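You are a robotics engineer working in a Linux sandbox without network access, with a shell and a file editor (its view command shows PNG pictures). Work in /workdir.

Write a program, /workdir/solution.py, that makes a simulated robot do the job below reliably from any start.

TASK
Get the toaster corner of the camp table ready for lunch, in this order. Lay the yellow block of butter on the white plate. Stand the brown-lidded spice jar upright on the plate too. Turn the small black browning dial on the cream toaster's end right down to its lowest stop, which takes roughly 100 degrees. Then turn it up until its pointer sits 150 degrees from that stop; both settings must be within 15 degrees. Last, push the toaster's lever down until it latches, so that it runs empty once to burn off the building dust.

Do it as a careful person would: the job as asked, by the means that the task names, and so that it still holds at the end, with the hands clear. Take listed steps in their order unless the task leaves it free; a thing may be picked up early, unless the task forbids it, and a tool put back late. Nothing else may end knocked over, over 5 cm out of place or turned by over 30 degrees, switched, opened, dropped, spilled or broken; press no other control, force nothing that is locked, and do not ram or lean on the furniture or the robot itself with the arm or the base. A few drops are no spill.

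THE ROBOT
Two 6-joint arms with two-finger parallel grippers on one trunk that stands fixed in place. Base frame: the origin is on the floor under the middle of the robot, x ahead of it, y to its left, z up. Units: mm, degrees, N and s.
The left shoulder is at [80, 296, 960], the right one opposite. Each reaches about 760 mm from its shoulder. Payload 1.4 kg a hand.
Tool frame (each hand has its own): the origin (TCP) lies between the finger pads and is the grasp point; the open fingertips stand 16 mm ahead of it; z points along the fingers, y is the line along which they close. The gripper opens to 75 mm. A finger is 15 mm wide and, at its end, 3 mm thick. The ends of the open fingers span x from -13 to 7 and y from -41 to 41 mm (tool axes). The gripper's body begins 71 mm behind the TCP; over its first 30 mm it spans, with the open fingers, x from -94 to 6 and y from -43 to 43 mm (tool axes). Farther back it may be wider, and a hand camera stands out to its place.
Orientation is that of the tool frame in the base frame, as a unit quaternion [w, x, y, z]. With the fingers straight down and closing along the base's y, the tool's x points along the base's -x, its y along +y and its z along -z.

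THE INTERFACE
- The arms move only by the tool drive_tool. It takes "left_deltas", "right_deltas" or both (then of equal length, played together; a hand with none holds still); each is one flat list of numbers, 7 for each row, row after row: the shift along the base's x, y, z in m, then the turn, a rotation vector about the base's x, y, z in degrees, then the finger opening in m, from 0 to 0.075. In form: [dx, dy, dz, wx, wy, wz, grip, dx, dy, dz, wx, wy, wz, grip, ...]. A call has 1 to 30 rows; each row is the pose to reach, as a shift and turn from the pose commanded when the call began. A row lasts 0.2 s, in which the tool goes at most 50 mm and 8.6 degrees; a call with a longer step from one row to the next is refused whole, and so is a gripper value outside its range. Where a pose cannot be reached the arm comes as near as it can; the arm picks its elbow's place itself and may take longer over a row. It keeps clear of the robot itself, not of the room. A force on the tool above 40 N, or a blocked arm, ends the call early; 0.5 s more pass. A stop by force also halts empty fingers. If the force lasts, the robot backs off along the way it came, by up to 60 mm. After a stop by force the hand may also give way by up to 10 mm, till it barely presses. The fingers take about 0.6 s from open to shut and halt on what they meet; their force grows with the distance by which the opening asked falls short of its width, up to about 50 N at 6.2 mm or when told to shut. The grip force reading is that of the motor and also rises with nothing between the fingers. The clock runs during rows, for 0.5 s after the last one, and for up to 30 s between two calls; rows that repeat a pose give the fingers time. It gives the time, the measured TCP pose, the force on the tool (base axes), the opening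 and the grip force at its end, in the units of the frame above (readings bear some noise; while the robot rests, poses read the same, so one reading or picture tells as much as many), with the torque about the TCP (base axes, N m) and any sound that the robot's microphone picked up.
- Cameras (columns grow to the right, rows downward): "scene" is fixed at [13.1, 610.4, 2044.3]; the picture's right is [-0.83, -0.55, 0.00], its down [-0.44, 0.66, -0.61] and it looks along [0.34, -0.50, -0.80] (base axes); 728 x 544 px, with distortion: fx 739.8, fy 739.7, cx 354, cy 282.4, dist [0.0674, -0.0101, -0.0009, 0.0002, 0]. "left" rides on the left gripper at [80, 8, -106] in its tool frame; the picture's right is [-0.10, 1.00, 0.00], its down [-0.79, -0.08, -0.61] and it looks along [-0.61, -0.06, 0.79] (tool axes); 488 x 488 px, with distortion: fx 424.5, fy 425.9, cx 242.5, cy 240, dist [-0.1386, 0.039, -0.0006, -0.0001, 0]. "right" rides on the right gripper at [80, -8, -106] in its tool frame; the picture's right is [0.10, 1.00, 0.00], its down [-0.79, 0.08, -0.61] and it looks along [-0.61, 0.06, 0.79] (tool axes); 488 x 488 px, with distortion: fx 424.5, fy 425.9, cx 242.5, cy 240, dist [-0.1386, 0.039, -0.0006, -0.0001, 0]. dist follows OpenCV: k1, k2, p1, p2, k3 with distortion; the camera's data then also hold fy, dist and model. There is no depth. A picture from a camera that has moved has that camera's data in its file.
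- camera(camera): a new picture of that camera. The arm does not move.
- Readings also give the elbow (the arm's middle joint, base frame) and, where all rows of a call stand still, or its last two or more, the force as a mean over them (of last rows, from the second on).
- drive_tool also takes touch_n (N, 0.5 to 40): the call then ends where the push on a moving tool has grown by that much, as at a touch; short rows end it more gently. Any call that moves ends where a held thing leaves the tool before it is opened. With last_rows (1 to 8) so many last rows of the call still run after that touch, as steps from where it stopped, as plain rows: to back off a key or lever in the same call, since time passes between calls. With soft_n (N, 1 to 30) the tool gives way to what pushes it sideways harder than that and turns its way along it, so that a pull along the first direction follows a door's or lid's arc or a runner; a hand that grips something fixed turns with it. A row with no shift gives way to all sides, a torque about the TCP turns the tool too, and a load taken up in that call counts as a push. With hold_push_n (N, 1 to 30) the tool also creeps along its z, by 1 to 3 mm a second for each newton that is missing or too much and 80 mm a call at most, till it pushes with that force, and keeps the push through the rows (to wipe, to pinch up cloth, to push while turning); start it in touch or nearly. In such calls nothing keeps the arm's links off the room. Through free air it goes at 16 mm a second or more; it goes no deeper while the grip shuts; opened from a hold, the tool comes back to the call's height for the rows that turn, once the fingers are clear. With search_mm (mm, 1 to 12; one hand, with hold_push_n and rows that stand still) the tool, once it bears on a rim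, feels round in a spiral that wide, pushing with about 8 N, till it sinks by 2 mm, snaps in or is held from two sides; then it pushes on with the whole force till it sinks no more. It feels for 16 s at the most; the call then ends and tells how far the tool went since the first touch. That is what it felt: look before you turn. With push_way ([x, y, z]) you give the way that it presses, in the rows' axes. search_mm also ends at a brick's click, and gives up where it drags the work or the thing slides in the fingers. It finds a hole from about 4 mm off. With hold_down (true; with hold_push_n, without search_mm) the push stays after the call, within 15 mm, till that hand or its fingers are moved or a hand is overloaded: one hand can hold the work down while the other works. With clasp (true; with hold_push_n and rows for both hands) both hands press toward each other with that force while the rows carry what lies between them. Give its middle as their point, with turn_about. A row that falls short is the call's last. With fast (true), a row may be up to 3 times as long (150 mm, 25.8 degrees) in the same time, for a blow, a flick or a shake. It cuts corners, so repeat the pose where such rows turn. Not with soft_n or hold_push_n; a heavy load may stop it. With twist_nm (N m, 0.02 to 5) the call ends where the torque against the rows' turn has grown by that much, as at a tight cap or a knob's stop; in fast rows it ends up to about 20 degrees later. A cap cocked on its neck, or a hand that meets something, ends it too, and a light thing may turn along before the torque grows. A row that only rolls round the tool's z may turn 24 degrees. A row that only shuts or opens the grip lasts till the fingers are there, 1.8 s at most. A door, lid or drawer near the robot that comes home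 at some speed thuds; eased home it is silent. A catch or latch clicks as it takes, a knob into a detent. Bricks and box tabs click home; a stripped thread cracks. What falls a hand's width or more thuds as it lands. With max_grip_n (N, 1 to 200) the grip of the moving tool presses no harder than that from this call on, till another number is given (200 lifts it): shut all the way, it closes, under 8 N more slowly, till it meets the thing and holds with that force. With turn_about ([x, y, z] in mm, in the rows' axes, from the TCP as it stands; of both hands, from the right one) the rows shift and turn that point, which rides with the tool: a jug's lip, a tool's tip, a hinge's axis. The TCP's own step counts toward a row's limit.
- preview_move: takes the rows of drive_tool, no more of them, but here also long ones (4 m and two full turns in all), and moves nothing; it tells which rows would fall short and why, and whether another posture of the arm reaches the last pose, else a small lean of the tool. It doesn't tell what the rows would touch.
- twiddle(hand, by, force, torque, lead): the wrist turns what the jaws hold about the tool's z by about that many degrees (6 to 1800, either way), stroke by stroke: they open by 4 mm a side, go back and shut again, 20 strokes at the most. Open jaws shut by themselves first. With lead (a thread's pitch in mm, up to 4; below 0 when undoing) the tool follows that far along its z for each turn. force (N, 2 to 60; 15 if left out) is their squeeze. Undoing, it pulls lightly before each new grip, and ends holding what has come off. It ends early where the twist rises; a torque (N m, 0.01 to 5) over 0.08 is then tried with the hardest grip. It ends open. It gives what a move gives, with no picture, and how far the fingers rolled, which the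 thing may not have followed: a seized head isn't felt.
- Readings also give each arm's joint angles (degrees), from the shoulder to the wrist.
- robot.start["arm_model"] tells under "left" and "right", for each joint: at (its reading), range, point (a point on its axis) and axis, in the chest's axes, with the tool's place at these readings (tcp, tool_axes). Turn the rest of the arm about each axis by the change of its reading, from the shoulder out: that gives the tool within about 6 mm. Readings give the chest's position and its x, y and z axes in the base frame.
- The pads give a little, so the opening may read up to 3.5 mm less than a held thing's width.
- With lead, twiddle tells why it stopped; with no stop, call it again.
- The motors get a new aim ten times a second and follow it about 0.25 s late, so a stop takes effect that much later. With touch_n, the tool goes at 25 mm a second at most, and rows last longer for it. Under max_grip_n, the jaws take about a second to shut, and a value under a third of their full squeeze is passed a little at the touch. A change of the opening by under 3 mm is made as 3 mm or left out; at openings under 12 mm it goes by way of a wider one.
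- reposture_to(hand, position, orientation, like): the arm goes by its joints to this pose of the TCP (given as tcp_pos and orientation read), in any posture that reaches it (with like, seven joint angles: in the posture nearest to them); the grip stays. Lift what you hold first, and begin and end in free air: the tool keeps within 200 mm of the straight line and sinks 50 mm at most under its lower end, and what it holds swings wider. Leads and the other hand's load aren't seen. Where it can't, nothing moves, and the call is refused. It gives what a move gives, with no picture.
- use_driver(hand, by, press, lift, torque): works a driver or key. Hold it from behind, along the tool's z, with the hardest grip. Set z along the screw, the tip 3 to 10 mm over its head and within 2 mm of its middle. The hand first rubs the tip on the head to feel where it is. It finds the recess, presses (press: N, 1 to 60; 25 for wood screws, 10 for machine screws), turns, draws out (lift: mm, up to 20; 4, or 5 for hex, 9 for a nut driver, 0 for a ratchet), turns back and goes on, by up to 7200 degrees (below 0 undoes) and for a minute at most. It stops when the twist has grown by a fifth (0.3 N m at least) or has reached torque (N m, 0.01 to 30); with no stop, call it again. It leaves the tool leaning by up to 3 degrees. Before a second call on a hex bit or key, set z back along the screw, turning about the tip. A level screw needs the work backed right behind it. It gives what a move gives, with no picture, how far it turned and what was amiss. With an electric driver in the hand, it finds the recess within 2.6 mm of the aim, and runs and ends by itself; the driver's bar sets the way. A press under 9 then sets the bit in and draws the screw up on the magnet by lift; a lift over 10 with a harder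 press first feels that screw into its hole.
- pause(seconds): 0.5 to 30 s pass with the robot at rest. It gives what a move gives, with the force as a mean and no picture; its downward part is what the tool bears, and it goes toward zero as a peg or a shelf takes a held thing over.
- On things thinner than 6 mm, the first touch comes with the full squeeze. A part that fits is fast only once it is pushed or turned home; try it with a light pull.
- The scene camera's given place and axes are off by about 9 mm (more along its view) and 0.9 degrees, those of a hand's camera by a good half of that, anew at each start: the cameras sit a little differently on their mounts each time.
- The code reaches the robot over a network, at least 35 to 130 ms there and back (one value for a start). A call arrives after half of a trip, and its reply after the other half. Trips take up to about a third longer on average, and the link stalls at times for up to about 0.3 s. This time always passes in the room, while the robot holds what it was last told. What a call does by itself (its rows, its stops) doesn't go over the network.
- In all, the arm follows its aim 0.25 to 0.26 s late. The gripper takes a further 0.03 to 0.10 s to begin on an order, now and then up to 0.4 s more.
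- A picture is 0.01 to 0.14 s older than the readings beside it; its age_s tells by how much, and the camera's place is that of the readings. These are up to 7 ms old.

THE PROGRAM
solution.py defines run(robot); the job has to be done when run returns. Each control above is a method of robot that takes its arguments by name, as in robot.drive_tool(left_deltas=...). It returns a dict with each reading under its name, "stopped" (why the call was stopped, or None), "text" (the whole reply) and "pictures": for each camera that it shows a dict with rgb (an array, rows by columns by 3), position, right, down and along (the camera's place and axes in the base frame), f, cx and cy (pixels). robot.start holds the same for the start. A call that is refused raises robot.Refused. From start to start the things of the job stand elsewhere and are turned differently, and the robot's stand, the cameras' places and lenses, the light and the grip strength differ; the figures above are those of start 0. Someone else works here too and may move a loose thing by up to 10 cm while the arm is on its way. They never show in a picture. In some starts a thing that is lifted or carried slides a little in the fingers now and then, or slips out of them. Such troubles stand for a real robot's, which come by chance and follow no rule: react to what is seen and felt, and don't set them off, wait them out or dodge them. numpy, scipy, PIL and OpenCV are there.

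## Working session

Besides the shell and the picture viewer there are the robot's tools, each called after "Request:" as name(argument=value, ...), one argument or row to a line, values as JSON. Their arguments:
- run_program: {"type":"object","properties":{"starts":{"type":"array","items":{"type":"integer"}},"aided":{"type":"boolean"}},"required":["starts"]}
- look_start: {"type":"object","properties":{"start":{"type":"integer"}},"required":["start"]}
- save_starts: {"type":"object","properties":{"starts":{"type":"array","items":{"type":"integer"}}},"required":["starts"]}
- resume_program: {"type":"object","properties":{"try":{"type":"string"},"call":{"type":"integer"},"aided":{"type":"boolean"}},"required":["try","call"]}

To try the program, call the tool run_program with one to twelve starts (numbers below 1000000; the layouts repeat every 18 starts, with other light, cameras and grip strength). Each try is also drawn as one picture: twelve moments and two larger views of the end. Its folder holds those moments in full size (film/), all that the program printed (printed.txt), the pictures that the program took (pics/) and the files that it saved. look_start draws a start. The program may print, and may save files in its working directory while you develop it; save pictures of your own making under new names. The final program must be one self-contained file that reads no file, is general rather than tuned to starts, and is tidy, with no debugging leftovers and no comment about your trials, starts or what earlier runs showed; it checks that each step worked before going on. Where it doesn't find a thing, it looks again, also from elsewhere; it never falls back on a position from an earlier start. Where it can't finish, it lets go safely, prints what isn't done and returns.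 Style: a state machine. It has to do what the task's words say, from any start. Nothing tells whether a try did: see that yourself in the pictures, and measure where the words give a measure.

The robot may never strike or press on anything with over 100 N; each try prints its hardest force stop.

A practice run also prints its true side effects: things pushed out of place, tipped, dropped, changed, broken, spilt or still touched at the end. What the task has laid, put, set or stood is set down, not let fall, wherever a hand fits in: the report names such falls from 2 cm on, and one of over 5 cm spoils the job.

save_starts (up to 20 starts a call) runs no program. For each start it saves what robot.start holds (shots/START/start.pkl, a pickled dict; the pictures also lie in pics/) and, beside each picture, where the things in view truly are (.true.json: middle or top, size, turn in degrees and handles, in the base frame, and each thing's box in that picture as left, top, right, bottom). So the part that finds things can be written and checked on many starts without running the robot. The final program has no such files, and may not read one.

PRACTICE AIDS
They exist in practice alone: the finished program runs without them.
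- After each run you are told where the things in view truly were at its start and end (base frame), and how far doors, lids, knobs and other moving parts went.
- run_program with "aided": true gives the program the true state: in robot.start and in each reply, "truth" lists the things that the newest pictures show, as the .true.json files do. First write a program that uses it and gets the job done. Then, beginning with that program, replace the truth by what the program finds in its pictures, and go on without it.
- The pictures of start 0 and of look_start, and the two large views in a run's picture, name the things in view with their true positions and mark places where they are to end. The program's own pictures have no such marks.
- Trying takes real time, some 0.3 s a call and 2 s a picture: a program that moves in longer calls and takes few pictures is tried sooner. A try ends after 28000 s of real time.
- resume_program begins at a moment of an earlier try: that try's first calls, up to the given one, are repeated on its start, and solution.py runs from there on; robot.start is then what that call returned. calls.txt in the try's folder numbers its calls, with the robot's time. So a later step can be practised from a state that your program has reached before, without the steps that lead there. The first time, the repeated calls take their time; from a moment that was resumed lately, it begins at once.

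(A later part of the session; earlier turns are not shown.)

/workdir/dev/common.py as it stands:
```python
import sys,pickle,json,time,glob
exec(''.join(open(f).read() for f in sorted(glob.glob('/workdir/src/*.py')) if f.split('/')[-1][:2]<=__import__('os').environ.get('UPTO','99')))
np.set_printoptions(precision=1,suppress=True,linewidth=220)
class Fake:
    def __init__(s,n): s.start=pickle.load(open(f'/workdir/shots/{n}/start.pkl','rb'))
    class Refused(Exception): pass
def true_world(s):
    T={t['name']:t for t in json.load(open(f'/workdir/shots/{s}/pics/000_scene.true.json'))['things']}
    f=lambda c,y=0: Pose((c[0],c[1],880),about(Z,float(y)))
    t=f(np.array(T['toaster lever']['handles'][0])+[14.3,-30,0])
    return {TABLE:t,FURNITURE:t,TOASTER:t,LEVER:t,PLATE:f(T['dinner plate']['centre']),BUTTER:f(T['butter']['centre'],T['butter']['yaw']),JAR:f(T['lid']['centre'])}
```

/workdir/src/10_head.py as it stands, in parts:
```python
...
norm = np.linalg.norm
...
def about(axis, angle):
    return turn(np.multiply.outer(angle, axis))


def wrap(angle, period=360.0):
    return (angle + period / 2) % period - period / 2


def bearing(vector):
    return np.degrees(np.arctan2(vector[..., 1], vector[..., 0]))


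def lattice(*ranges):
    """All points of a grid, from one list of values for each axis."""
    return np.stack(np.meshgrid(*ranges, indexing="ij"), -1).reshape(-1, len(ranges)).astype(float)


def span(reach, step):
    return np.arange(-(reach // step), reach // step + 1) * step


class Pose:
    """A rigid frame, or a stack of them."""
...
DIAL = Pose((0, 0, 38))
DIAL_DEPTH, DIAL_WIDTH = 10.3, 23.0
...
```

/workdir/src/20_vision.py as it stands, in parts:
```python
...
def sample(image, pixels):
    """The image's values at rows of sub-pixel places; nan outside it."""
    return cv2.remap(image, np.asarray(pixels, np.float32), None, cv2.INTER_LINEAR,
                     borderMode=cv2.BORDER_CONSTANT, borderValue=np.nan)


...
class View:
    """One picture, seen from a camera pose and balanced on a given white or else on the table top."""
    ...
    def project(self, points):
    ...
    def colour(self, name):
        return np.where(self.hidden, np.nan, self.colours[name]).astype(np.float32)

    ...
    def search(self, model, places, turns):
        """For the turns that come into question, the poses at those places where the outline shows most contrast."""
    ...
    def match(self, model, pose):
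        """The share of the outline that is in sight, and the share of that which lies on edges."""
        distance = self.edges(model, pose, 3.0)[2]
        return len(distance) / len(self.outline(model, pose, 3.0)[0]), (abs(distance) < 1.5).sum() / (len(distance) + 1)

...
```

```bash
cd /workdir && for d in runs/05[2-9]* runs/06*; do if [ -f $d/notes.txt ]; then python3 - "$d" <<'E'
import sys,re
d=sys.argv[1]
L=open(d+'/notes.txt').read().splitlines()
vals=[];stop=None
for l in L:
    m=re.search(r'pointer (-?[\d.]+)',l)
    if m: vals.append(float(m.group(1)))
    if '== DIAL_UP' in l and vals: stop=vals[-1]
if vals and stop is not None: print(d, 'first %.1f stop %.1f last %.1f diff %.1f'%(vals[0],stop,vals[-1],vals[-1]-stop), len(vals))
E
fi; done; cat dev/overlay.py | head -40; ls runs/060_start1080/pics | tail -60 | tr '\n' ' '
```

```text
runs/052_start1011 first 99.6 stop 1.2 last 148.3 diff 147.1 18
runs/052_start1047 first 100.1 stop 0.8 last 147.5 diff 146.7 18
runs/053_start1048 first 100.1 stop 1.3 last 147.6 diff 146.3 18
runs/053_start1049 first 100.9 stop 0.3 last 147.2 diff 146.9 14
runs/053_start1050 first 99.6 stop 0.5 last 149.1 diff 148.5 14
runs/053_start1051 first 101.0 stop -0.4 last 149.7 diff 150.2 16
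runs/053_start1052 first 100.1 stop 0.8 last 149.3 diff 148.5 14
runs/053_start1053 first 100.0 stop 1.9 last 147.5 diff 145.6 14
runs/053_start1054 first 99.7 stop 1.2 last 148.8 diff 147.7 14
runs/053_start1055 first 101.7 stop -1.1 last 150.6 diff 151.8 24
runs/053_start1056 first 99.9 stop 1.0 last 149.3 diff 148.3 18
runs/053_start1057 first 99.6 stop 0.9 last 147.8 diff 146.9 18
runs/053_start1058 first 98.8 stop 3.1 last 147.1 diff 144.0 16
runs/053_start1059 first 100.6 stop -0.8 last 149.7 diff 150.5 14
runs/054_start1060 first 99.9 stop 1.1 last 147.4 diff 146.2 14
runs/054_start1061 first 99.6 stop 0.6 last 147.2 diff 146.6 14
runs/054_start1062 first 99.9 stop 1.1 last 148.2 diff 147.1 14
runs/054_start1063 first 99.4 stop -0.1 last 148.9 diff 149.1 14
runs/054_start1064 first 100.6 stop 1.0 last 148.5 diff 147.5 18
runs/054_start1065 first 99.2 stop 1.5 last 148.0 diff 146.6 18
runs/054_start1066 first 99.3 stop 0.3 last 148.5 diff 148.1 18
runs/054_start1067 first 100.3 stop 0.7 last 148.5 diff 147.9 14
runs/054_start1068 first 100.4 stop -0.0 last 149.2 diff 149.2 14
runs/054_start1069 first 99.3 stop 1.5 last 148.5 diff 147.0 14
runs/054_start1070 first 100.0 stop 1.3 last 148.0 diff 146.7 16
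runs/054_start1071 first 100.6 stop 1.0 last 148.4 diff 147.4 16
runs/059_start1072 first 100.5 stop 0.7 last 147.1 diff 146.4 18
runs/059_start1076 first 99.7 stop 2.5 last 147.5 diff 145.0 16
runs/059_start1080 first 100.4 stop 0.5 last 147.8 diff 147.3 18
runs/060_start1080 first 103.5 stop -4.5 last 144.4 diff 148.9 26
runs/061_start1065 first 98.9 stop 1.0 last 147.9 diff 146.9 18
runs/061_start1072 first 100.5 stop 0.5 last 148.1 diff 147.6 14
runs/061_start1076 first 99.5 stop 2.3 last 147.6 diff 145.3 16
exec(open('/workdir/dev/common.py').read())
# overlay.py RUN OUT calls... : pictures with the fitted outlines
L=pickle.load(open(sys.argv[1]+'/log.pkl','rb')); tiles=[]
for i in map(int,sys.argv[3:]):
    e=L[i-1]; pic=list(e['reply']['pictures'].values())[0]; S=2 if pic['rgb'].shape[1]<600 else 2
    im=cv2.resize(np.ascontiguousarray(pic['rgb']).astype(np.uint8),None,fx=S,fy=S,interpolation=cv2.INTER_CUBIC)
    for parts,col,con,pose,cam,hid in e.get('fits',[]):
        v=View(pic,Pose(*cam),e.get('white')); v.hidden=hid
        for c in cv2.findContours(cv2.resize(hid,None,fx=S,fy=S),cv2.RETR_LIST,cv2.CHAIN_APPROX_SIMPLE)[0]: cv2.polylines(im,[c],True,(0,0,255),1)
        if pose:
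            m=Model(parts,col,con,3); P=Pose(*pose); pts,n,d=v.edges(m,P,3.0)
            for q,dd in zip(v.project(P(pts)),d): cv2.circle(im,tuple(((q+0.5)*S).astype(int)),1,(0,255,0) if abs(dd)<1.5 else (255,0,0),-1)
    cv2.putText(im,str(i),(5,25),0,0.9,(255,0,255),2); tiles.append(im)
h=max(t.shape[0] for t in tiles); w=max(t.shape[1] for t in tiles); n=min(len(tiles),int(__import__('os').environ.get('COLS',2)))
M=np.zeros((h*((len(tiles)+n-1)//n),w*n,3),np.uint8)
for k,t in enumerate(tiles): M[k//n*h:k//n*h+t.shape[0],k%n*w:k%n*w+t.shape[1]]=t
f=min(1,1500/M.shape[1]); cv2.imwrite(sys.argv[2],cv2.resize(M,None,fx=f,fy=f,interpolation=cv2.INTER_AREA)[...,::-1])
141_right.json 141_right.png 143_right.json 143_right.png 151_right.json 151_right.png 153_right.json 153_right.png 159_right.json 159_right.png 161_right.json 161_right.png 166_right.json 166_right.png 169_right.json 169_right.png 174_right.json 174_right.png 176_right.json 176_right.png 183_right.json 183_right.png 184_right.json 184_right.png 186_right.json 186_right.png 194_right.json 194_right.png 197_right.json 197_right.png 205_right.json 205_right.png 207_right.json 207_right.png 214_right.json 214_right.png 216_right.json 216_right.png 222_right.json 222_right.png 225_right.json 225_right.png 231_right.json 231_right.png 233_right.json 233_right.png 242_right.json 242_right.png 244_right.json 244_right.png 250_right.json 250_right.png 256_scene.json 256_scene.png 257_scene.json 257_scene.png 260_right.json 260_right.png 278_scene.json 278_scene.png 
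```

```bash
cd /workdir && COLS=2 python3 dev/overlay.py runs/060_start1080 /tmp/o.png 72 113 165 173; sed -n 85,112p runs/060_start1080/notes.txt | cut -c1-200
```

```text
[64] == SURVEY
[65]   locate dark 3 (array([625.7, -33.7, 880.8]), -0.7, [1.0, 0.97])
[65]   locate bright 1 (array([487.2,  89.4, 880.8]), 1.9, [0.84, 0.97])
[65]   locate yellow 1 (array([488.4, 113.3, 883. ]), 10.8, [0.83, 0.98])
[66]   locate brown 1 (array([508.1,  46.5, 885.9]), 28.4, [1.0, 0.96])
[66] == CHOOSE
[66] == REACH_DIAL
[69]  r t231 n69 at [562. -88. 940.] off [ 2.6  0.6 -3.  -0.   0.1 -0.2] dq [  10.4   70.5  -14.6 -110.8  -33.1   63.7] strain [-0.1  0.   0.1  0.  -0.1 -0.1] F [-2. -1.  2.] gap 75.0 0.1
[70]   locate dark 3 (array([621.5, -30.3, 883.4]), -0.4, [1.0, 0.77])
[70]   correct right by [ 3.9 -3.3 -4.   0.4 -0.2 -0.3] error [13.5 -6.3 -9.9 -1.4  0.6 -0.4]
[71]  r t233 n5 at [592. -56. 926.] off [-1.3 -1.4 -1.2 -0.   0.1 -0.2] dq [  3.7   7.1 -10.1   2.8   3.1   1. ] strain [-0.1  0.3 -0.5  0.3 -0.4 -0.1] F [-4. -2.  1.] gap 38.0 0.1
[71] == DIAL_DOWN
[72]   locate dark 3 (array([625.8, -32.8, 880. ]), -0.8, [0.89, 0.86])
[72]   correct right by [-0.  -0.7  0.  -0.2 -0.2  0.1] error [13.5 -7.  -9.9 -1.6  0.4 -0.3]
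[72]   pointer 103.52508002275704
[73]  r t235 n8 at [604. -38. 917.] off [-1.9  0.9 -2.1 -0.2  0.5  0.6] dq [  0.6  10.1  -2.3 -19.1  -2.7  15.5] strain [-0.2  0.1 -0.3 -0.2  0.2  0.1] F [3. 2. 2.] gap 38.0 0.1
[74]   locate dark 3 (array([626.6, -36.1, 880.6]), -0.3, [0.85, 0.91])
[74]   correct right by [-0.7  2.7 -0.6 -0.1 -0.  -0.4] error [ 12.9  -4.3 -10.5  -1.6   0.4  -0.7]
[74]   pointer 100.7528802709682
[75]  r t236 n1 at [609. -39. 917.] off [-1.2 -0.3 -1.4  0.   0.3 -0.1] dq [-0.6  0.7 -1.8  0.6 -0.4  0.1] strain [-0.2  0.2 -0.7  0.1  0.1 -0. ] F [-8. -2.  2.] gap 38.0 0.0
[76]  r t237 n1 at [609. -36. 919.] off [-1.7  2.2  0.5  0.   0.2  0.7] dq [ 0.1 -0.  -0.  -0.4  0.5 -0. ] strain [-0.3  0.2 -0.5 -0.2  0.6 -0. ] F [ 0. -1. -0.] gap 38.0 0.0
[77]  r t238 n1 at [610. -39. 919.] off [-0.5 -0.4 -0.3  0.1  0.2  0.2] dq [-0.2  0.1  0.  -0.2  0.3 -0. ] strain [-0.3  0.2 -0.5 -0.3  0.9 -0.1] F [-6. -1.  2.] gap 38.0 0.1
[78]  r t241 n8 at [610. -39. 918.] off [ 0.4 -0.2 -0.5  0.1  0.1 -0.2] dq [0. 0. 0. 0. 0. 0.] strain [-0.3  0.1 -0.5 -0.3  0.8 -0.2] F [-5. -0.  2.] gap 23.5 9.8
[79]  r t244 n12 at [613. -37. 921.] off [ 2.7  0.9 -0.5 -0.2 -0.2 -0.1] dq [  3.3  -9.1  -9.4  39.   11.2 -27.7] strain [-0.3 -0.4  0.3 -0.4  0.5 -0.2] F [-0.  0. -4.] gap 23.7 10.6
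[80]  r t245 n2 at [613. -37. 921.] off [ 0.1 -0.  -0.  -0.  -0.1 -0. ] dq [0. 0. 0. 0. 0. 0.] strain [-0.3 -0.4  0.2 -0.3  0.4 -0.1] F [ 1.  2. -2.] gap 37.6 0.1
[81]   locate dark 3 (array([628.3, -32.9, 880.2]), -1.3, [0.84, 0.8])
[81]   correct right by [-2.2 -0.8 -0.1 -0.2  0.1  0.6] error [ 10.7  -5.1 -10.7  -1.8   0.4  -0. ]
[81]   pointer 73.69769768738918
```

View /tmp/o.png

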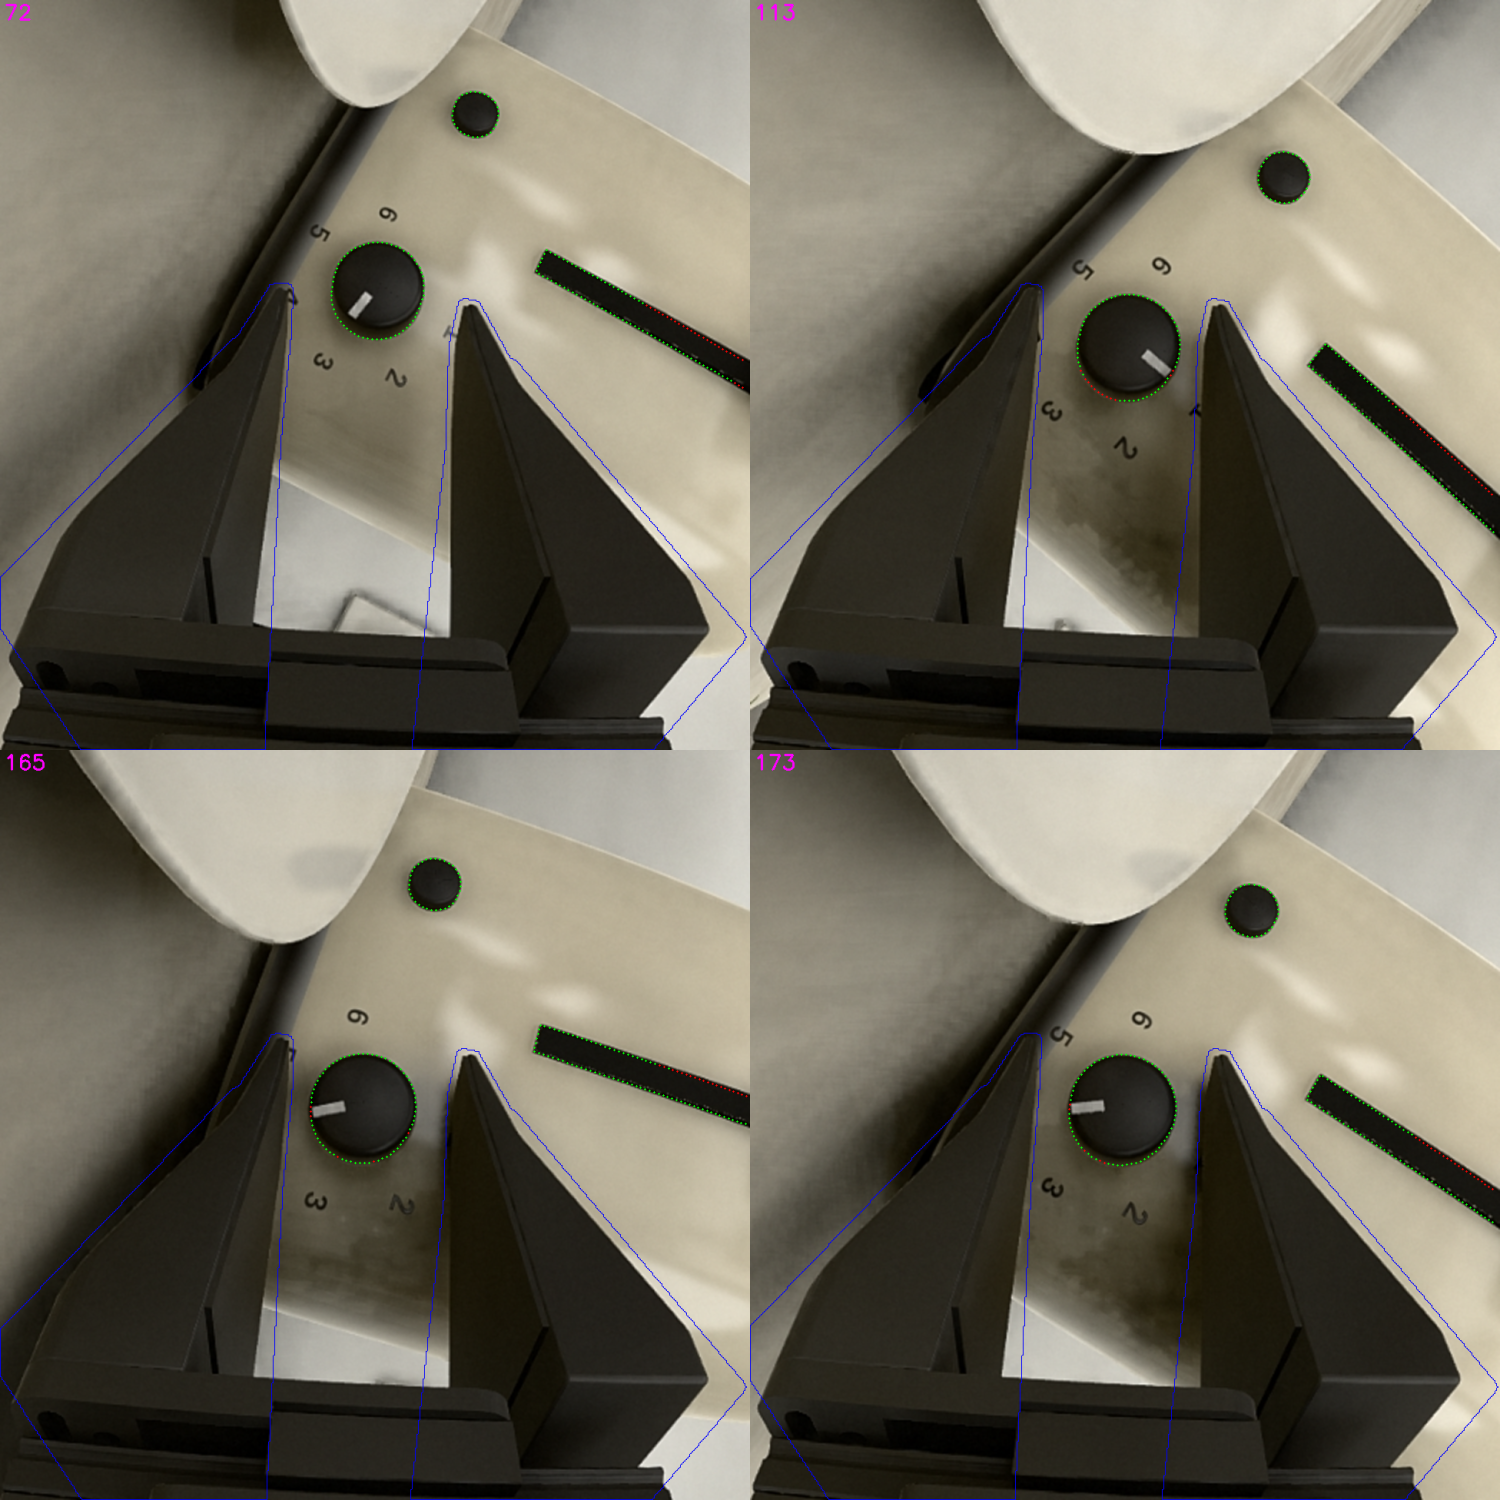

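```bash
cd /workdir && cat dev/common.py && cat dev/rec0.py | head -120
```

```text
import sys,pickle,json,time,glob
exec(''.join(open(f).read() for f in sorted(glob.glob('/workdir/src/*.py')) if f.split('/')[-1][:2]<=__import__('os').environ.get('UPTO','99')))
np.set_printoptions(precision=1,suppress=True,linewidth=220)
class Fake:
    def __init__(s,n): s.start=pickle.load(open(f'/workdir/shots/{n}/start.pkl','rb'))
    class Refused(Exception): pass
def true_world(s):
    T={t['name']:t for t in json.load(open(f'/workdir/shots/{s}/pics/000_scene.true.json'))['things']}
    f=lambda c,y=0: Pose((c[0],c[1],880),about(Z,float(y)))
    t=f(np.array(T['toaster lever']['handles'][0])+[14.3,-30,0])
    return {TABLE:t,FURNITURE:t,TOASTER:t,LEVER:t,PLATE:f(T['dinner plate']['centre']),BUTTER:f(T['butter']['centre'],T['butter']['yaw']),JAR:f(T['lid']['centre'])}


# ======================================================================= practice recorder
import pickle, time, traceback
np.set_printoptions(precision=1, suppress=True, linewidth=200)
LOG, NOTES = [], []
def note(*a): NOTES.append(f"[{len(LOG)}] " + " ".join(str(x) for x in a))
class Rec:
    def __init__(s, robot):
        s._r = robot; s.start = robot.start; s.Refused = robot.Refused
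        if "left" not in (s.start.get("pictures") or {}) or "left_opening" not in s.start:
            s.start = dict(robot.pause(seconds=0.5)); s.start["pictures"] = {h: robot.camera(camera=h)["pictures"][h] for h in SIDES}
    def __getattr__(s, name):
        f = getattr(s._r, name)
        def call(**kw):
            r = f(**kw); LOG.append(dict(call=name, kw=kw, reply=r)); return r
        return call
def _wrap(cls, name, after=None, before=None):
    f = getattr(cls, name)
    def g(self, *a, **k):
        pre = before(self, *a, **k) if before else None
        try: r = f(self, *a, **k)
        except Trouble as t:
            note("TROUBLE in", name, t); raise
        if after: after(self, r, pre, *a, **k)
        return r
    setattr(cls, name, g)
def _follow(s, r, pre, path, *a, **k):
    q = np.atleast_2d(path)[-1]; off = forward(s.side, q).step_to(s.read); h = s.name; R = s.reply
    LOG[-1].update(arm=h, want=q, aim=s.aim, slack=s.slack, error=s.error.copy())
    snd = [l for l in R["text"].split("\n") if "sound" in l.lower() or "click" in l.lower() or "thud" in l.lower()]
    note(f" {h[0]} t{R['time']:.0f} n{len(np.atleast_2d(path))} at", s.pose.p.round(), "off", off, "dq", q - pre, "strain", s.strain, "F", np.round(R[h + "_wrist_force"]), "gap", s.gap, R[h + "_finger_force"], *snd)
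_wrap(Arm, "follow", _follow, lambda s, *a, **k: s.joints)
def _view(s, r, pre):
    LOG[-1].update(arm=s.name, camera=(r.camera.p, r.camera.R), gap=s.gap)
    if pre is None and s.mount is not None: note("  mount", s.name, s.given_mount.step_to(s.mount))
_wrap(Arm, "view", _view, lambda s: s.mount)
_wrap(Arm, "error_from", lambda s, r, pre, *a: note("  correct", s.name, "by", r - pre, "error", r), lambda s, *a: s.error.copy())
def _locate(s, r, pre, model, *a, **k):
    if LOG: LOG[-1].setdefault("fits", []).append((model.parts, model.colour, model.contrast, r and (r.p, r.R), (s.camera.p, s.camera.R), s.hidden)); LOG[-1]['white'] = s.white
    note("  locate", model.colour, len(model.parts), r and (r.p.round(1), round(float(r.yaw), 1), np.round(s.match(model, r), 2).tolist()))
_wrap(View, "confirm", _locate)
_wrap(View, "pointer", lambda s, r, pre, *a: note("  pointer", r))
for _s in State:
    if hasattr(Job, _s.name.lower()): _wrap(Job, _s.name.lower(), before=lambda s, n=_s.name: note("==", n, *(() if n != "PICK" else (s.transfer.thing.name, s.transfer.arm.name, round(s.transfer.rating), "goal", s.transfer.goal.p))))
def _held(arm, tag):
    arm.view(); LOG[-1].update(held=tag, hand=(arm.pose.p, arm.pose.R), grip=(JOB.transfer.grip.p, JOB.transfer.grip.R), thing=JOB.transfer.thing.name)
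    T = LOG[-1]["reply"].get("truth") or []
    if isinstance(T, dict): T = T.get("things") or sum((v if isinstance(v, list) else v.get("things", []) for v in T.values()), [])
    for t in T:
        if t["name"] == {"butter": "butter", "jar": "lid", "fallen jar": "lid"}[JOB.transfer.thing.name]:
            note("  HELD", tag, t["name"], "centre-tcp", np.array(t["centre"]) - arm.pose.p, "tilt", t["tilt"], "foot", t["foot_top_z"], "box", t.get("box"), "gap", arm.gap)
def run(robot):
    global JOB
    job = JOB = Job(Rec(robot))
    try: globals().get("experiment", Job.run)(job)
    except Exception: print(traceback.format_exc()); note(traceback.format_exc())
    finally:
        open("notes.txt", "w").write("\n".join(NOTES) + "\n"); pickle.dump(LOG, open("log.pkl", "wb")); pickle.dump(job.robot.start, open("start.pkl", "wb"))
```

```bash
cd /workdir && cat > dev/pointer_test.py <<'E'
exec(open('/workdir/dev/common.py').read())
import re,os
def pointer2(self, toaster):
    face = lattice([-DIAL_DEPTH], span(9, 0.25), span(9, 0.25))
    face = face[norm(face[:, 1:], axis=1) < 9]
    levels = np.nan_to_num(sample(self.colour("bright"), self.project((toaster * DIAL)(face))[None])[0])
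    floor = np.median(levels)
    weights = np.maximum(levels - (levels.max() + floor) / 2, 0)
    if levels.max() - floor < 0.15: return None
    middle = np.average(face, axis=0, weights=weights)
    axis = np.linalg.eigh(np.cov(face.T, aweights=weights))[1][:, -1]
    axis *= np.sign(axis[1:] @ middle[1:])
    return bearing(np.array([axis[2], -axis[1]]))
for d in sorted(glob.glob('/workdir/runs/05[2-9]*')+glob.glob('/workdir/runs/06*')):
    if not os.path.exists(d+'/log.pkl'): continue
    N=open(d+'/notes.txt').read().splitlines(); L=pickle.load(open(d+'/log.pkl','rb')); out=[]; stop=None
    for l in N:
        m=re.match(r'\[(\d+)\]   pointer (-?[\d.]+)',l)
        if m:
            e=L[int(m.group(1))-1]; pic=list(e['reply']['pictures'].values())[0]
            parts,col,con,pose,cam,hid=e['fits'][-1]
            v=View(pic,Pose(*cam),e.get('white')); v.hidden=hid
            out.append((float(m.group(2)),pointer2(v,Pose(*pose))))
        if '== DIAL_UP' in l and out: stop=len(out)
    if out and stop:
        o=np.array(out,float); print(d[-13:], 'first',o[0],o[1],'stop',o[stop-1],o[stop],'last',o[-1],'diff',o[-1]-o[stop-1],'maxdev %.1f'%abs(wrap(o[:,0]-o[:,1])).max())
E
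python3 dev/pointer_test.py
```

```text
052_start1011 first [ 99.6 101.2] [ 98.6 100.6] stop [1.2 0.3] [1.3 0.1] last [148.3 153.6] diff [147.1 153.3] maxdev 5.3
052_start1047 first [100.1 100.3] [99.4 97.2] stop [ 0.8 -1.5] [ 0.8 -1.7] last [147.5 150.7] diff [146.7 152.2] maxdev 6.9
053_start1048 first [100.1 100.5] [ 98.2 102.5] stop [1.3 0.2] [ 1.4 -0.3] last [147.6 149. ] diff [146.3 148.8] maxdev 4.9
053_start1049 first [100.9 100.6] [ 98.5 101.9] stop [0.3 2.4] [0.4 1.5] last [147.2 148.5] diff [146.9 146.1] maxdev 4.1
053_start1050 first [ 99.6 102.5] [ 99.5 102. ] stop [ 0.5 -2.8] [ 0.6 -3. ] last [149.1 149.1] diff [148.5 151.9] maxdev 3.6
053_start1051 first [101.   99.9] [ 98.7 104. ] stop [-0.4  4.5] [-0.4  5.1] last [149.7 151.6] diff [150.2 147.1] maxdev 5.5
053_start1052 first [100.1 103.5] [100.3  98.8] stop [ 0.8 -0.9] [ 0.8 -0.8] last [149.3 151.1] diff [148.5 152. ] maxdev 4.4
053_start1053 first [100.  100.3] [ 99.3 100. ] stop [ 1.9 -1.8] [ 1.7 -1.3] last [147.5 148.9] diff [145.6 150.7] maxdev 4.7
053_start1054 first [ 99.7 102.1] [ 98.8 104.8] stop [ 1.2 -1.8] [ 0.9 -0.2] last [148.8 148. ] diff [147.7 149.7] maxdev 6.0
053_start1055 first [101.7 100.2] [99.4 96.5] stop [-1.1 -1.9] [-1. -3.] last [150.6 151.8] diff [151.8 153.7] maxdev 3.4
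053_start1056 first [ 99.9 100.5] [99.3 98.2] stop [ 1.  -1.1] [ 0.9 -1.1] last [149.3 151.3] diff [148.3 152.4] maxdev 5.1
053_start1057 first [ 99.6 101.1] [99.5 95.8] stop [ 0.9 -0.8] [ 1.  -0.9] last [147.8 149.3] diff [146.9 150.1] maxdev 5.2
053_start1058 first [ 98.8 100.4] [ 99.2 104.1] stop [ 3.1 -3.7] [ 3.  -3.6] last [147.1 148.4] diff [144.  152.1] maxdev 6.9
053_start1059 first [100.6  99.1] [ 98.4 101.5] stop [-0.8  1.4] [-0.9  0.7] last [149.7 148.8] diff [150.5 147.4] maxdev 4.7
054_start1060 first [ 99.9 100. ] [ 98.5 101.7] stop [ 1.1 -0.1] [0.9 0.3] last [147.4 150.8] diff [146.2 151. ] maxdev 5.1
054_start1061 first [ 99.6 100.2] [ 98.4 100.5] stop [0.6 2.3] [0.6 2.4] last [147.2 150.6] diff [146.6 148.3] maxdev 3.4
054_start1062 first [99.9 99.4] [99.4 96.4] stop [ 1.1 -1.3] [0.9 1.4] last [148.2 150.9] diff [147.1 152.2] maxdev 3.1
054_start1063 first [ 99.4 101.4] [98.6 98.6] stop [-0.1 -0.9] [-0.5 -0.2] last [148.9 150.1] diff [149.1 151. ] maxdev 2.8
054_start1064 first [100.6  98.9] [ 98.7 101.7] stop [1. 2.] [0.9 1.2] last [148.5 148.6] diff [147.5 146.6] maxdev 3.4
054_start1065 first [ 99.2 101.6] [ 99.3 103.1] stop [1.5 2.1] [1.5 2.3] last [148.  151.4] diff [146.6 149.2] maxdev 8.7
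054_start1066 first [ 99.3 101.2] [98.6 97.4] stop [ 0.3 -0.8] [ 0.4 -1. ] last [148.5 152.5] diff [148.1 153.2] maxdev 4.5
054_start1067 first [100.3 100.1] [99.7 99.3] stop [0.7 2.4] [0.8 2.8] last [148.5 151. ] diff [147.9 148.6] maxdev 4.1
054_start1068 first [100.4  99. ] [ 99.  102.2] stop [-0.   0.3] [-0.   0.3] last [149.2 149.1] diff [149.2 148.8] maxdev 3.2
054_start1069 first [ 99.3 101.2] [ 98.6 101.5] stop [ 1.5 -0.8] [ 1.3 -1.1] last [148.5 149.3] diff [147.  150.1] maxdev 3.1
054_start1070 first [100.   99.3] [99.3 98.8] stop [ 1.3 -1.7] [ 1.3 -2.2] last [148.  150.1] diff [146.7 151.8] maxdev 4.7
054_start1071 first [100.6  99.3] [ 98.9 103.6] stop [1.  2.1] [0.9 3.1] last [148.4 151. ] diff [147.4 148.9] maxdev 4.7
059_start1072 first [100.5 102.6] [98.8 99.8] stop [ 0.7 -0.8] [ 0.7 -1.2] last [147.1 150.7] diff [146.4 151.5] maxdev 4.1
059_start1076 first [ 99.7 100.9] [99.6 95. ] stop [2.5 3. ] [2.4 3.2] last [147.5 153.5] diff [145.  150.5] maxdev 6.3
059_start1080 first [100.4 100.2] [ 98.8 104.1] stop [ 0.5 -2.5] [ 0.4 -2.1] last [147.8 150. ] diff [147.3 152.5] maxdev 7.0
060_start1080 first [103.5 100.6] [100.8  99. ] stop [-4.5 -1.1] [-4.5 -1. ] last [144.4 141.2] diff [148.9 142.2] maxdev 4.5
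061_start1065 first [ 98.9 101.7] [99.4 99.2] stop [ 1.  -1.9] [ 0.9 -2. ] last [147.9 150.8] diff [146.9 152.7] maxdev 4.6
061_start1072 first [100.5 100.2] [ 99.2 101.5] stop [ 0.5 -1.4] [ 0.6 -0.9] last [148.1 150.9] diff [147.6 152.3] maxdev 7.0
061_start1076 first [ 99.5 102.5] [99.5 99.1] stop [2.3 3.8] [2.  5.2] last [147.6 153.4] diff [145.3 149.6] maxdev 5.8
```

```bash
cd /workdir && cat > dev/pointer_test.py <<'E'
exec(open('/workdir/dev/common.py').read())
import re,os
def pointer2(self, toaster, lo=3.0, hi=9.1):
    angles = np.arange(0, 360, 2.0)
    spots = Pose(R=about(X, angles))(lattice([-DIAL_DEPTH], span(1.5, 0.25), np.arange(lo, hi, 0.25)))
    levels = np.nan_to_num(sample(self.colour("bright"), self.project((toaster * DIAL)(spots))))
    floor, best = np.median(levels), levels.mean(1).argmax()
    if levels[best].max() - floor < 0.15:
        return None
    mark, weights = spots[best] @ np.c_[Z, -Y], np.maximum(levels[best] - (levels[best].max() + floor) / 2, 0)
    place, lie = weights @ mark, np.linalg.eigh(np.cov(mark.T, aweights=weights))[1][:, 1]
    return bearing(place), bearing(lie * np.sign(lie @ place)), bearing(place / norm(place) + lie * np.sign(lie @ place))
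data=[]
for d in sorted(glob.glob('/workdir/runs/04[5-9]*')+glob.glob('/workdir/runs/05*')+glob.glob('/workdir/runs/06*')):
    if not os.path.exists(d+'/log.pkl'): continue
    N=open(d+'/notes.txt').read().splitlines(); L=pickle.load(open(d+'/log.pkl','rb')); out=[]; stop=None
    for l in N:
        m=re.match(r'\[(\d+)\]   pointer (-?[\d.]+)',l)
        if m:
            e=L[int(m.group(1))-1]; pic=list(e['reply']['pictures'].values())[0]
            parts,col,con,pose,cam,hid=e['fits'][-1]
            v=View(pic,Pose(*cam),e.get('white')); v.hidden=hid
            out.append((float(m.group(2)),*pointer2(v,Pose(*pose))))
        if '== DIAL_UP' in l and out: stop=len(out)
    if out and stop:
        o=np.array(out,float); data.append(np.r_[o[0],o[1],o[stop-1],o[-1],o[-1]-o[stop-1]]); print(d[-13:], 'first',o[1],'stop',o[stop-1],'diff',o[-1]-o[stop-1],'maxdev %.1f'%abs(wrap(o[:,0]-o[:,3])).max())
data=np.array(data); print(np.median(data,0).reshape(-1,4)); print(data.std(0).reshape(-1,4))
E
python3 dev/pointer_test.py | tail -50
```

```text
048_start1031 first [99.4 99.4 99.3 99.4] stop [0.1 0.4 2.5 1.5] diff [148.  147.8 148.5 148.1] maxdev 2.1
048_start1032 first [ 99.1  99.1 101.7 100.4] stop [-0.5 -0.3 -2.3 -1.3] diff [149.5 149.3 152.3 150.8] maxdev 1.8
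048_start1033 first [98.9 98.8 98.7 98.8] stop [ 1.4  1.5 -1.8 -0.1] diff [148.  147.9 153.6 150.8] maxdev 2.3
048_start1034 first [100.7 100.7 101.3 101. ] stop [ 0.7  0.7 -1.8 -0.6] diff [148.4 148.5 154.4 151.4] maxdev 1.8
048_start1035 first [ 99.2  99.1 100.2  99.6] stop [ 1.2  1.3 -2.8 -0.8] diff [147.3 147.4 152.1 149.7] maxdev 2.0
049_start1028 first [100.8 100.8  99.1  99.9] stop [-3.9 -3.8 -0.8 -2.3] diff [148.  147.9 139.7 143.8] maxdev 3.0
051_start1047 first [ 98.9  98.9 101.1 100. ] stop [ 1.6  1.8 -0.8  0.5] diff [146.1 145.9 149.  147.4] maxdev 3.0
052_start1011 first [ 98.6  98.6 100.1  99.4] stop [1.2 1.3 0.4 0.8] diff [147.1 147.2 153.  150.1] maxdev 2.7
052_start1047 first [99.4 99.3 97.  98.1] stop [ 0.8  0.9 -1.2 -0.1] diff [146.7 146.6 151.6 149.1] maxdev 3.1
053_start1048 first [ 98.2  98.1 101.8  99.9] stop [1.3 1.4 0.1 0.8] diff [146.3 146.  148.7 147.4] maxdev 2.0
053_start1049 first [ 98.5  98.6 101.3  99.9] stop [0.3 0.5 2.4 1.4] diff [146.9 146.7 145.9 146.3] maxdev 1.7
053_start1050 first [ 99.5  99.5 101.6 100.5] stop [ 0.5  0.7 -2.3 -0.8] diff [148.5 148.3 151.5 149.9] maxdev 1.6
053_start1051 first [ 98.7  98.7 103.3 101. ] stop [-0.4 -0.1  4.1  2. ] diff [150.2 150.  147.4 148.7] maxdev 2.7
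053_start1052 first [100.3 100.2  98.5  99.4] stop [ 0.8  1.  -0.6  0.2] diff [148.5 148.4 151.6 150. ] maxdev 2.4
053_start1053 first [99.3 99.2 99.7 99.4] stop [ 1.9  1.9 -1.7  0.1] diff [145.6 145.5 150.3 147.9] maxdev 2.3
053_start1054 first [ 98.8  99.  104.  101.5] stop [ 1.2  1.3 -1.6 -0.2] diff [147.7 147.7 149.6 148.6] maxdev 2.6
053_start1055 first [99.4 99.3 96.4 97.9] stop [-1.1 -1.  -1.2 -1.1] diff [151.8 151.7 152.8 152.3] maxdev 1.6
053_start1056 first [99.3 99.1 97.7 98.4] stop [ 1.   1.1 -0.9  0.1] diff [148.3 148.2 152.1 150.1] maxdev 2.2
053_start1057 first [99.5 99.3 95.6 97.5] stop [ 0.9  1.1 -0.6  0.2] diff [146.9 146.7 149.9 148.3] maxdev 2.5
053_start1058 first [ 99.2  99.3 103.3 101.3] stop [ 3.1  3.4 -3.5 -0. ] diff [144.  143.8 151.7 147.7] maxdev 3.2
053_start1059 first [ 98.4  98.4 101.1  99.8] stop [-0.8 -0.5  1.1  0.3] diff [150.5 150.1 147.6 148.8] maxdev 2.2
054_start1060 first [ 98.5  98.4 101.   99.7] stop [ 1.1  1.2 -0.2  0.5] diff [146.2 146.2 150.9 148.5] maxdev 2.4
054_start1061 first [98.4 98.4 99.9 99.2] stop [0.6 0.9 2.5 1.7] diff [146.6 146.4 148.1 147.3] maxdev 1.7
054_start1062 first [99.4 99.3 95.9 97.6] stop [ 1.1  1.2 -0.8  0.2] diff [147.1 147.1 151.6 149.4] maxdev 1.8
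054_start1063 first [98.6 98.5 98.5 98.5] stop [-0.1 -0.  -0.8 -0.4] diff [149.1 148.9 150.7 149.8] maxdev 1.5
054_start1064 first [ 98.7  98.7 101.4 100. ] stop [1.  1.1 1.8 1.4] diff [147.5 147.4 146.9 147.1] maxdev 1.7
054_start1065 first [ 99.3  99.2 102.5 100.8] stop [1.5 1.6 1.8 1.7] diff [146.6 146.4 149.6 148. ] maxdev 4.0
054_start1066 first [98.6 98.6 97.1 97.9] stop [ 0.3  0.6 -0.4  0.1] diff [148.1 148.  152.7 150.3] maxdev 2.4
054_start1067 first [99.7 99.7 98.7 99.2] stop [0.7 0.8 2.4 1.6] diff [147.9 147.7 148.6 148.2] maxdev 2.0
054_start1068 first [ 99.   99.  101.8 100.4] stop [-0.   0.1  0.8  0.4] diff [149.2 149.  148.2 148.6] maxdev 1.4
054_start1069 first [ 98.6  98.6 100.8  99.7] stop [ 1.5  1.6 -0.8  0.4] diff [147.  147.1 150.1 148.6] maxdev 1.5
054_start1070 first [99.3 99.1 98.2 98.6] stop [ 1.3  1.5 -1.6 -0. ] diff [146.7 146.5 151.8 149.2] maxdev 2.4
054_start1071 first [ 98.9  98.8 103.1 101. ] stop [1.  1.2 2.1 1.6] diff [147.4 147.2 148.9 148. ] maxdev 2.3
059_start1072 first [98.8 98.7 98.9 98.8] stop [ 0.7  0.9 -1.1 -0.1] diff [146.4 146.3 151.6 148.9] maxdev 2.3
059_start1076 first [99.6 99.6 95.  97.3] stop [2.5 2.6 3.1 2.9] diff [145.  144.9 150.6 147.7] maxdev 3.1
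059_start1080 first [ 98.8  98.7 103.3 101. ] stop [ 0.5  0.7 -2.3 -0.8] diff [147.3 147.1 152.5 149.8] maxdev 7.0
060_start1080 first [100.8 100.7  98.9  99.8] stop [-4.5 -4.3 -0.5 -2.4] diff [148.9 148.7 141.3 145. ] maxdev 2.2
061_start1065 first [99.4 99.3 98.8 99.1] stop [ 1.   1.3 -1.6 -0.2] diff [146.9 146.7 152.3 149.5] maxdev 2.1
061_start1072 first [ 99.2  99.3 101.2 100.2] stop [ 0.5  0.7 -1.  -0.1] diff [147.6 147.4 152.  149.7] maxdev 3.2
061_start1076 first [99.5 99.5 99.2 99.3] stop [2.3 2.  2.6 2.3] diff [145.3 145.9 151.  148.4] maxdev 3.2
[[100.1 100.  100.2 100.1]
 [ 99.2  99.1 100.   99.7]
 [  0.8   1.   -0.7   0.2]
 [148.2 148.3 150.5 149.2]
 [147.5 147.4 150.9 148.7]]
[[1.  1.  1.1 0.7]
 [0.6 0.6 2.3 1.1]
 [1.3 1.3 1.7 1.1]
 [1.2 1.2 2.6 1.8]
 [1.4 1.4 2.8 1.5]]
```

```bash
cd /workdir && cat > /tmp/p2.py <<'E'
src=open('/workdir/dev/pointer_test.py').read().split('data=[]')[0]
exec(src)
rows=[]
for d in sorted(glob.glob('/workdir/runs/04[5-9]*')+glob.glob('/workdir/runs/05*')+glob.glob('/workdir/runs/06*')):
    if not os.path.exists(d+'/log.pkl'): continue
    N=open(d+'/notes.txt').read().splitlines(); L=pickle.load(open(d+'/log.pkl','rb'))
    for l in N:
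        m=re.match(r'\[(\d+)\]   pointer (-?[\d.]+)',l)
        if m:
            e=L[int(m.group(1))-1]; pic=list(e['reply']['pictures'].values())[0]
            parts,col,con,pose,cam,hid=e['fits'][-1]
            v=View(pic,Pose(*cam),e.get('white')); v.hidden=hid
            old=float(m.group(2))
            r=[wrap(pointer2(v,Pose(*pose),lo,hi)[2]-old) for lo,hi in ((3,9.1),(3,8.6),(2,9.6),(2,8.1))]
            rows.append(r)
            if abs(r[0])>3.8: print(d[-13:],m.group(1),old,np.array(r))
rows=np.array(rows); print(len(rows),rows.mean(0),rows.std(0),abs(rows).max(0))
E
python3 /tmp/p2.py
```

```text
054_start1065 174 61.10552135640019 [-4.  -5.  -3.1 -6.5]
059_start1080 153 7.061157406378512 [-7.  -6.7 -7.4 -6.5]
756 [0.  0.  0.  0.1] [1.2 1.3 1.1 1.5] [7.  6.7 7.4 6.5]
```

```bash
cd /workdir && grep -n pointer runs/059_start1080/notes.txt | head -12; COLS=2 python3 dev/overlay.py runs/059_start1080 /tmp/o.png 153 155
```

```text
159:[118]   pointer 100.36038361965439
163:[120]   pointer 98.79419249739013
170:[125]   pointer 64.5857669716647
174:[127]   pointer 65.2648998840749
182:[133]   pointer 24.401217909932516
186:[135]   pointer 25.72806129697541
195:[142]   pointer 0.9514230578655766
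199:[144]   pointer 1.4035660087621846
207:[150]   pointer 0.5027097965341657
211:[151]   pointer 0.41742018983927137
215:[153]   pointer 7.061157406378512e-05
224:[160]   pointer 37.546572323370455Traceback (most recent call last):
  File "/workdir/dev/overlay.py", line 5, in <module>
    e=L[i-1]; pic=list(e['reply']['pictures'].values())[0]; S=2 if pic['rgb'].shape[1]<600 else 2
                  ~~~~~~~~~~~~~~~~~~~~~~~~~~~~~~~~~~~~~^^^
IndexError: list index out of range
```

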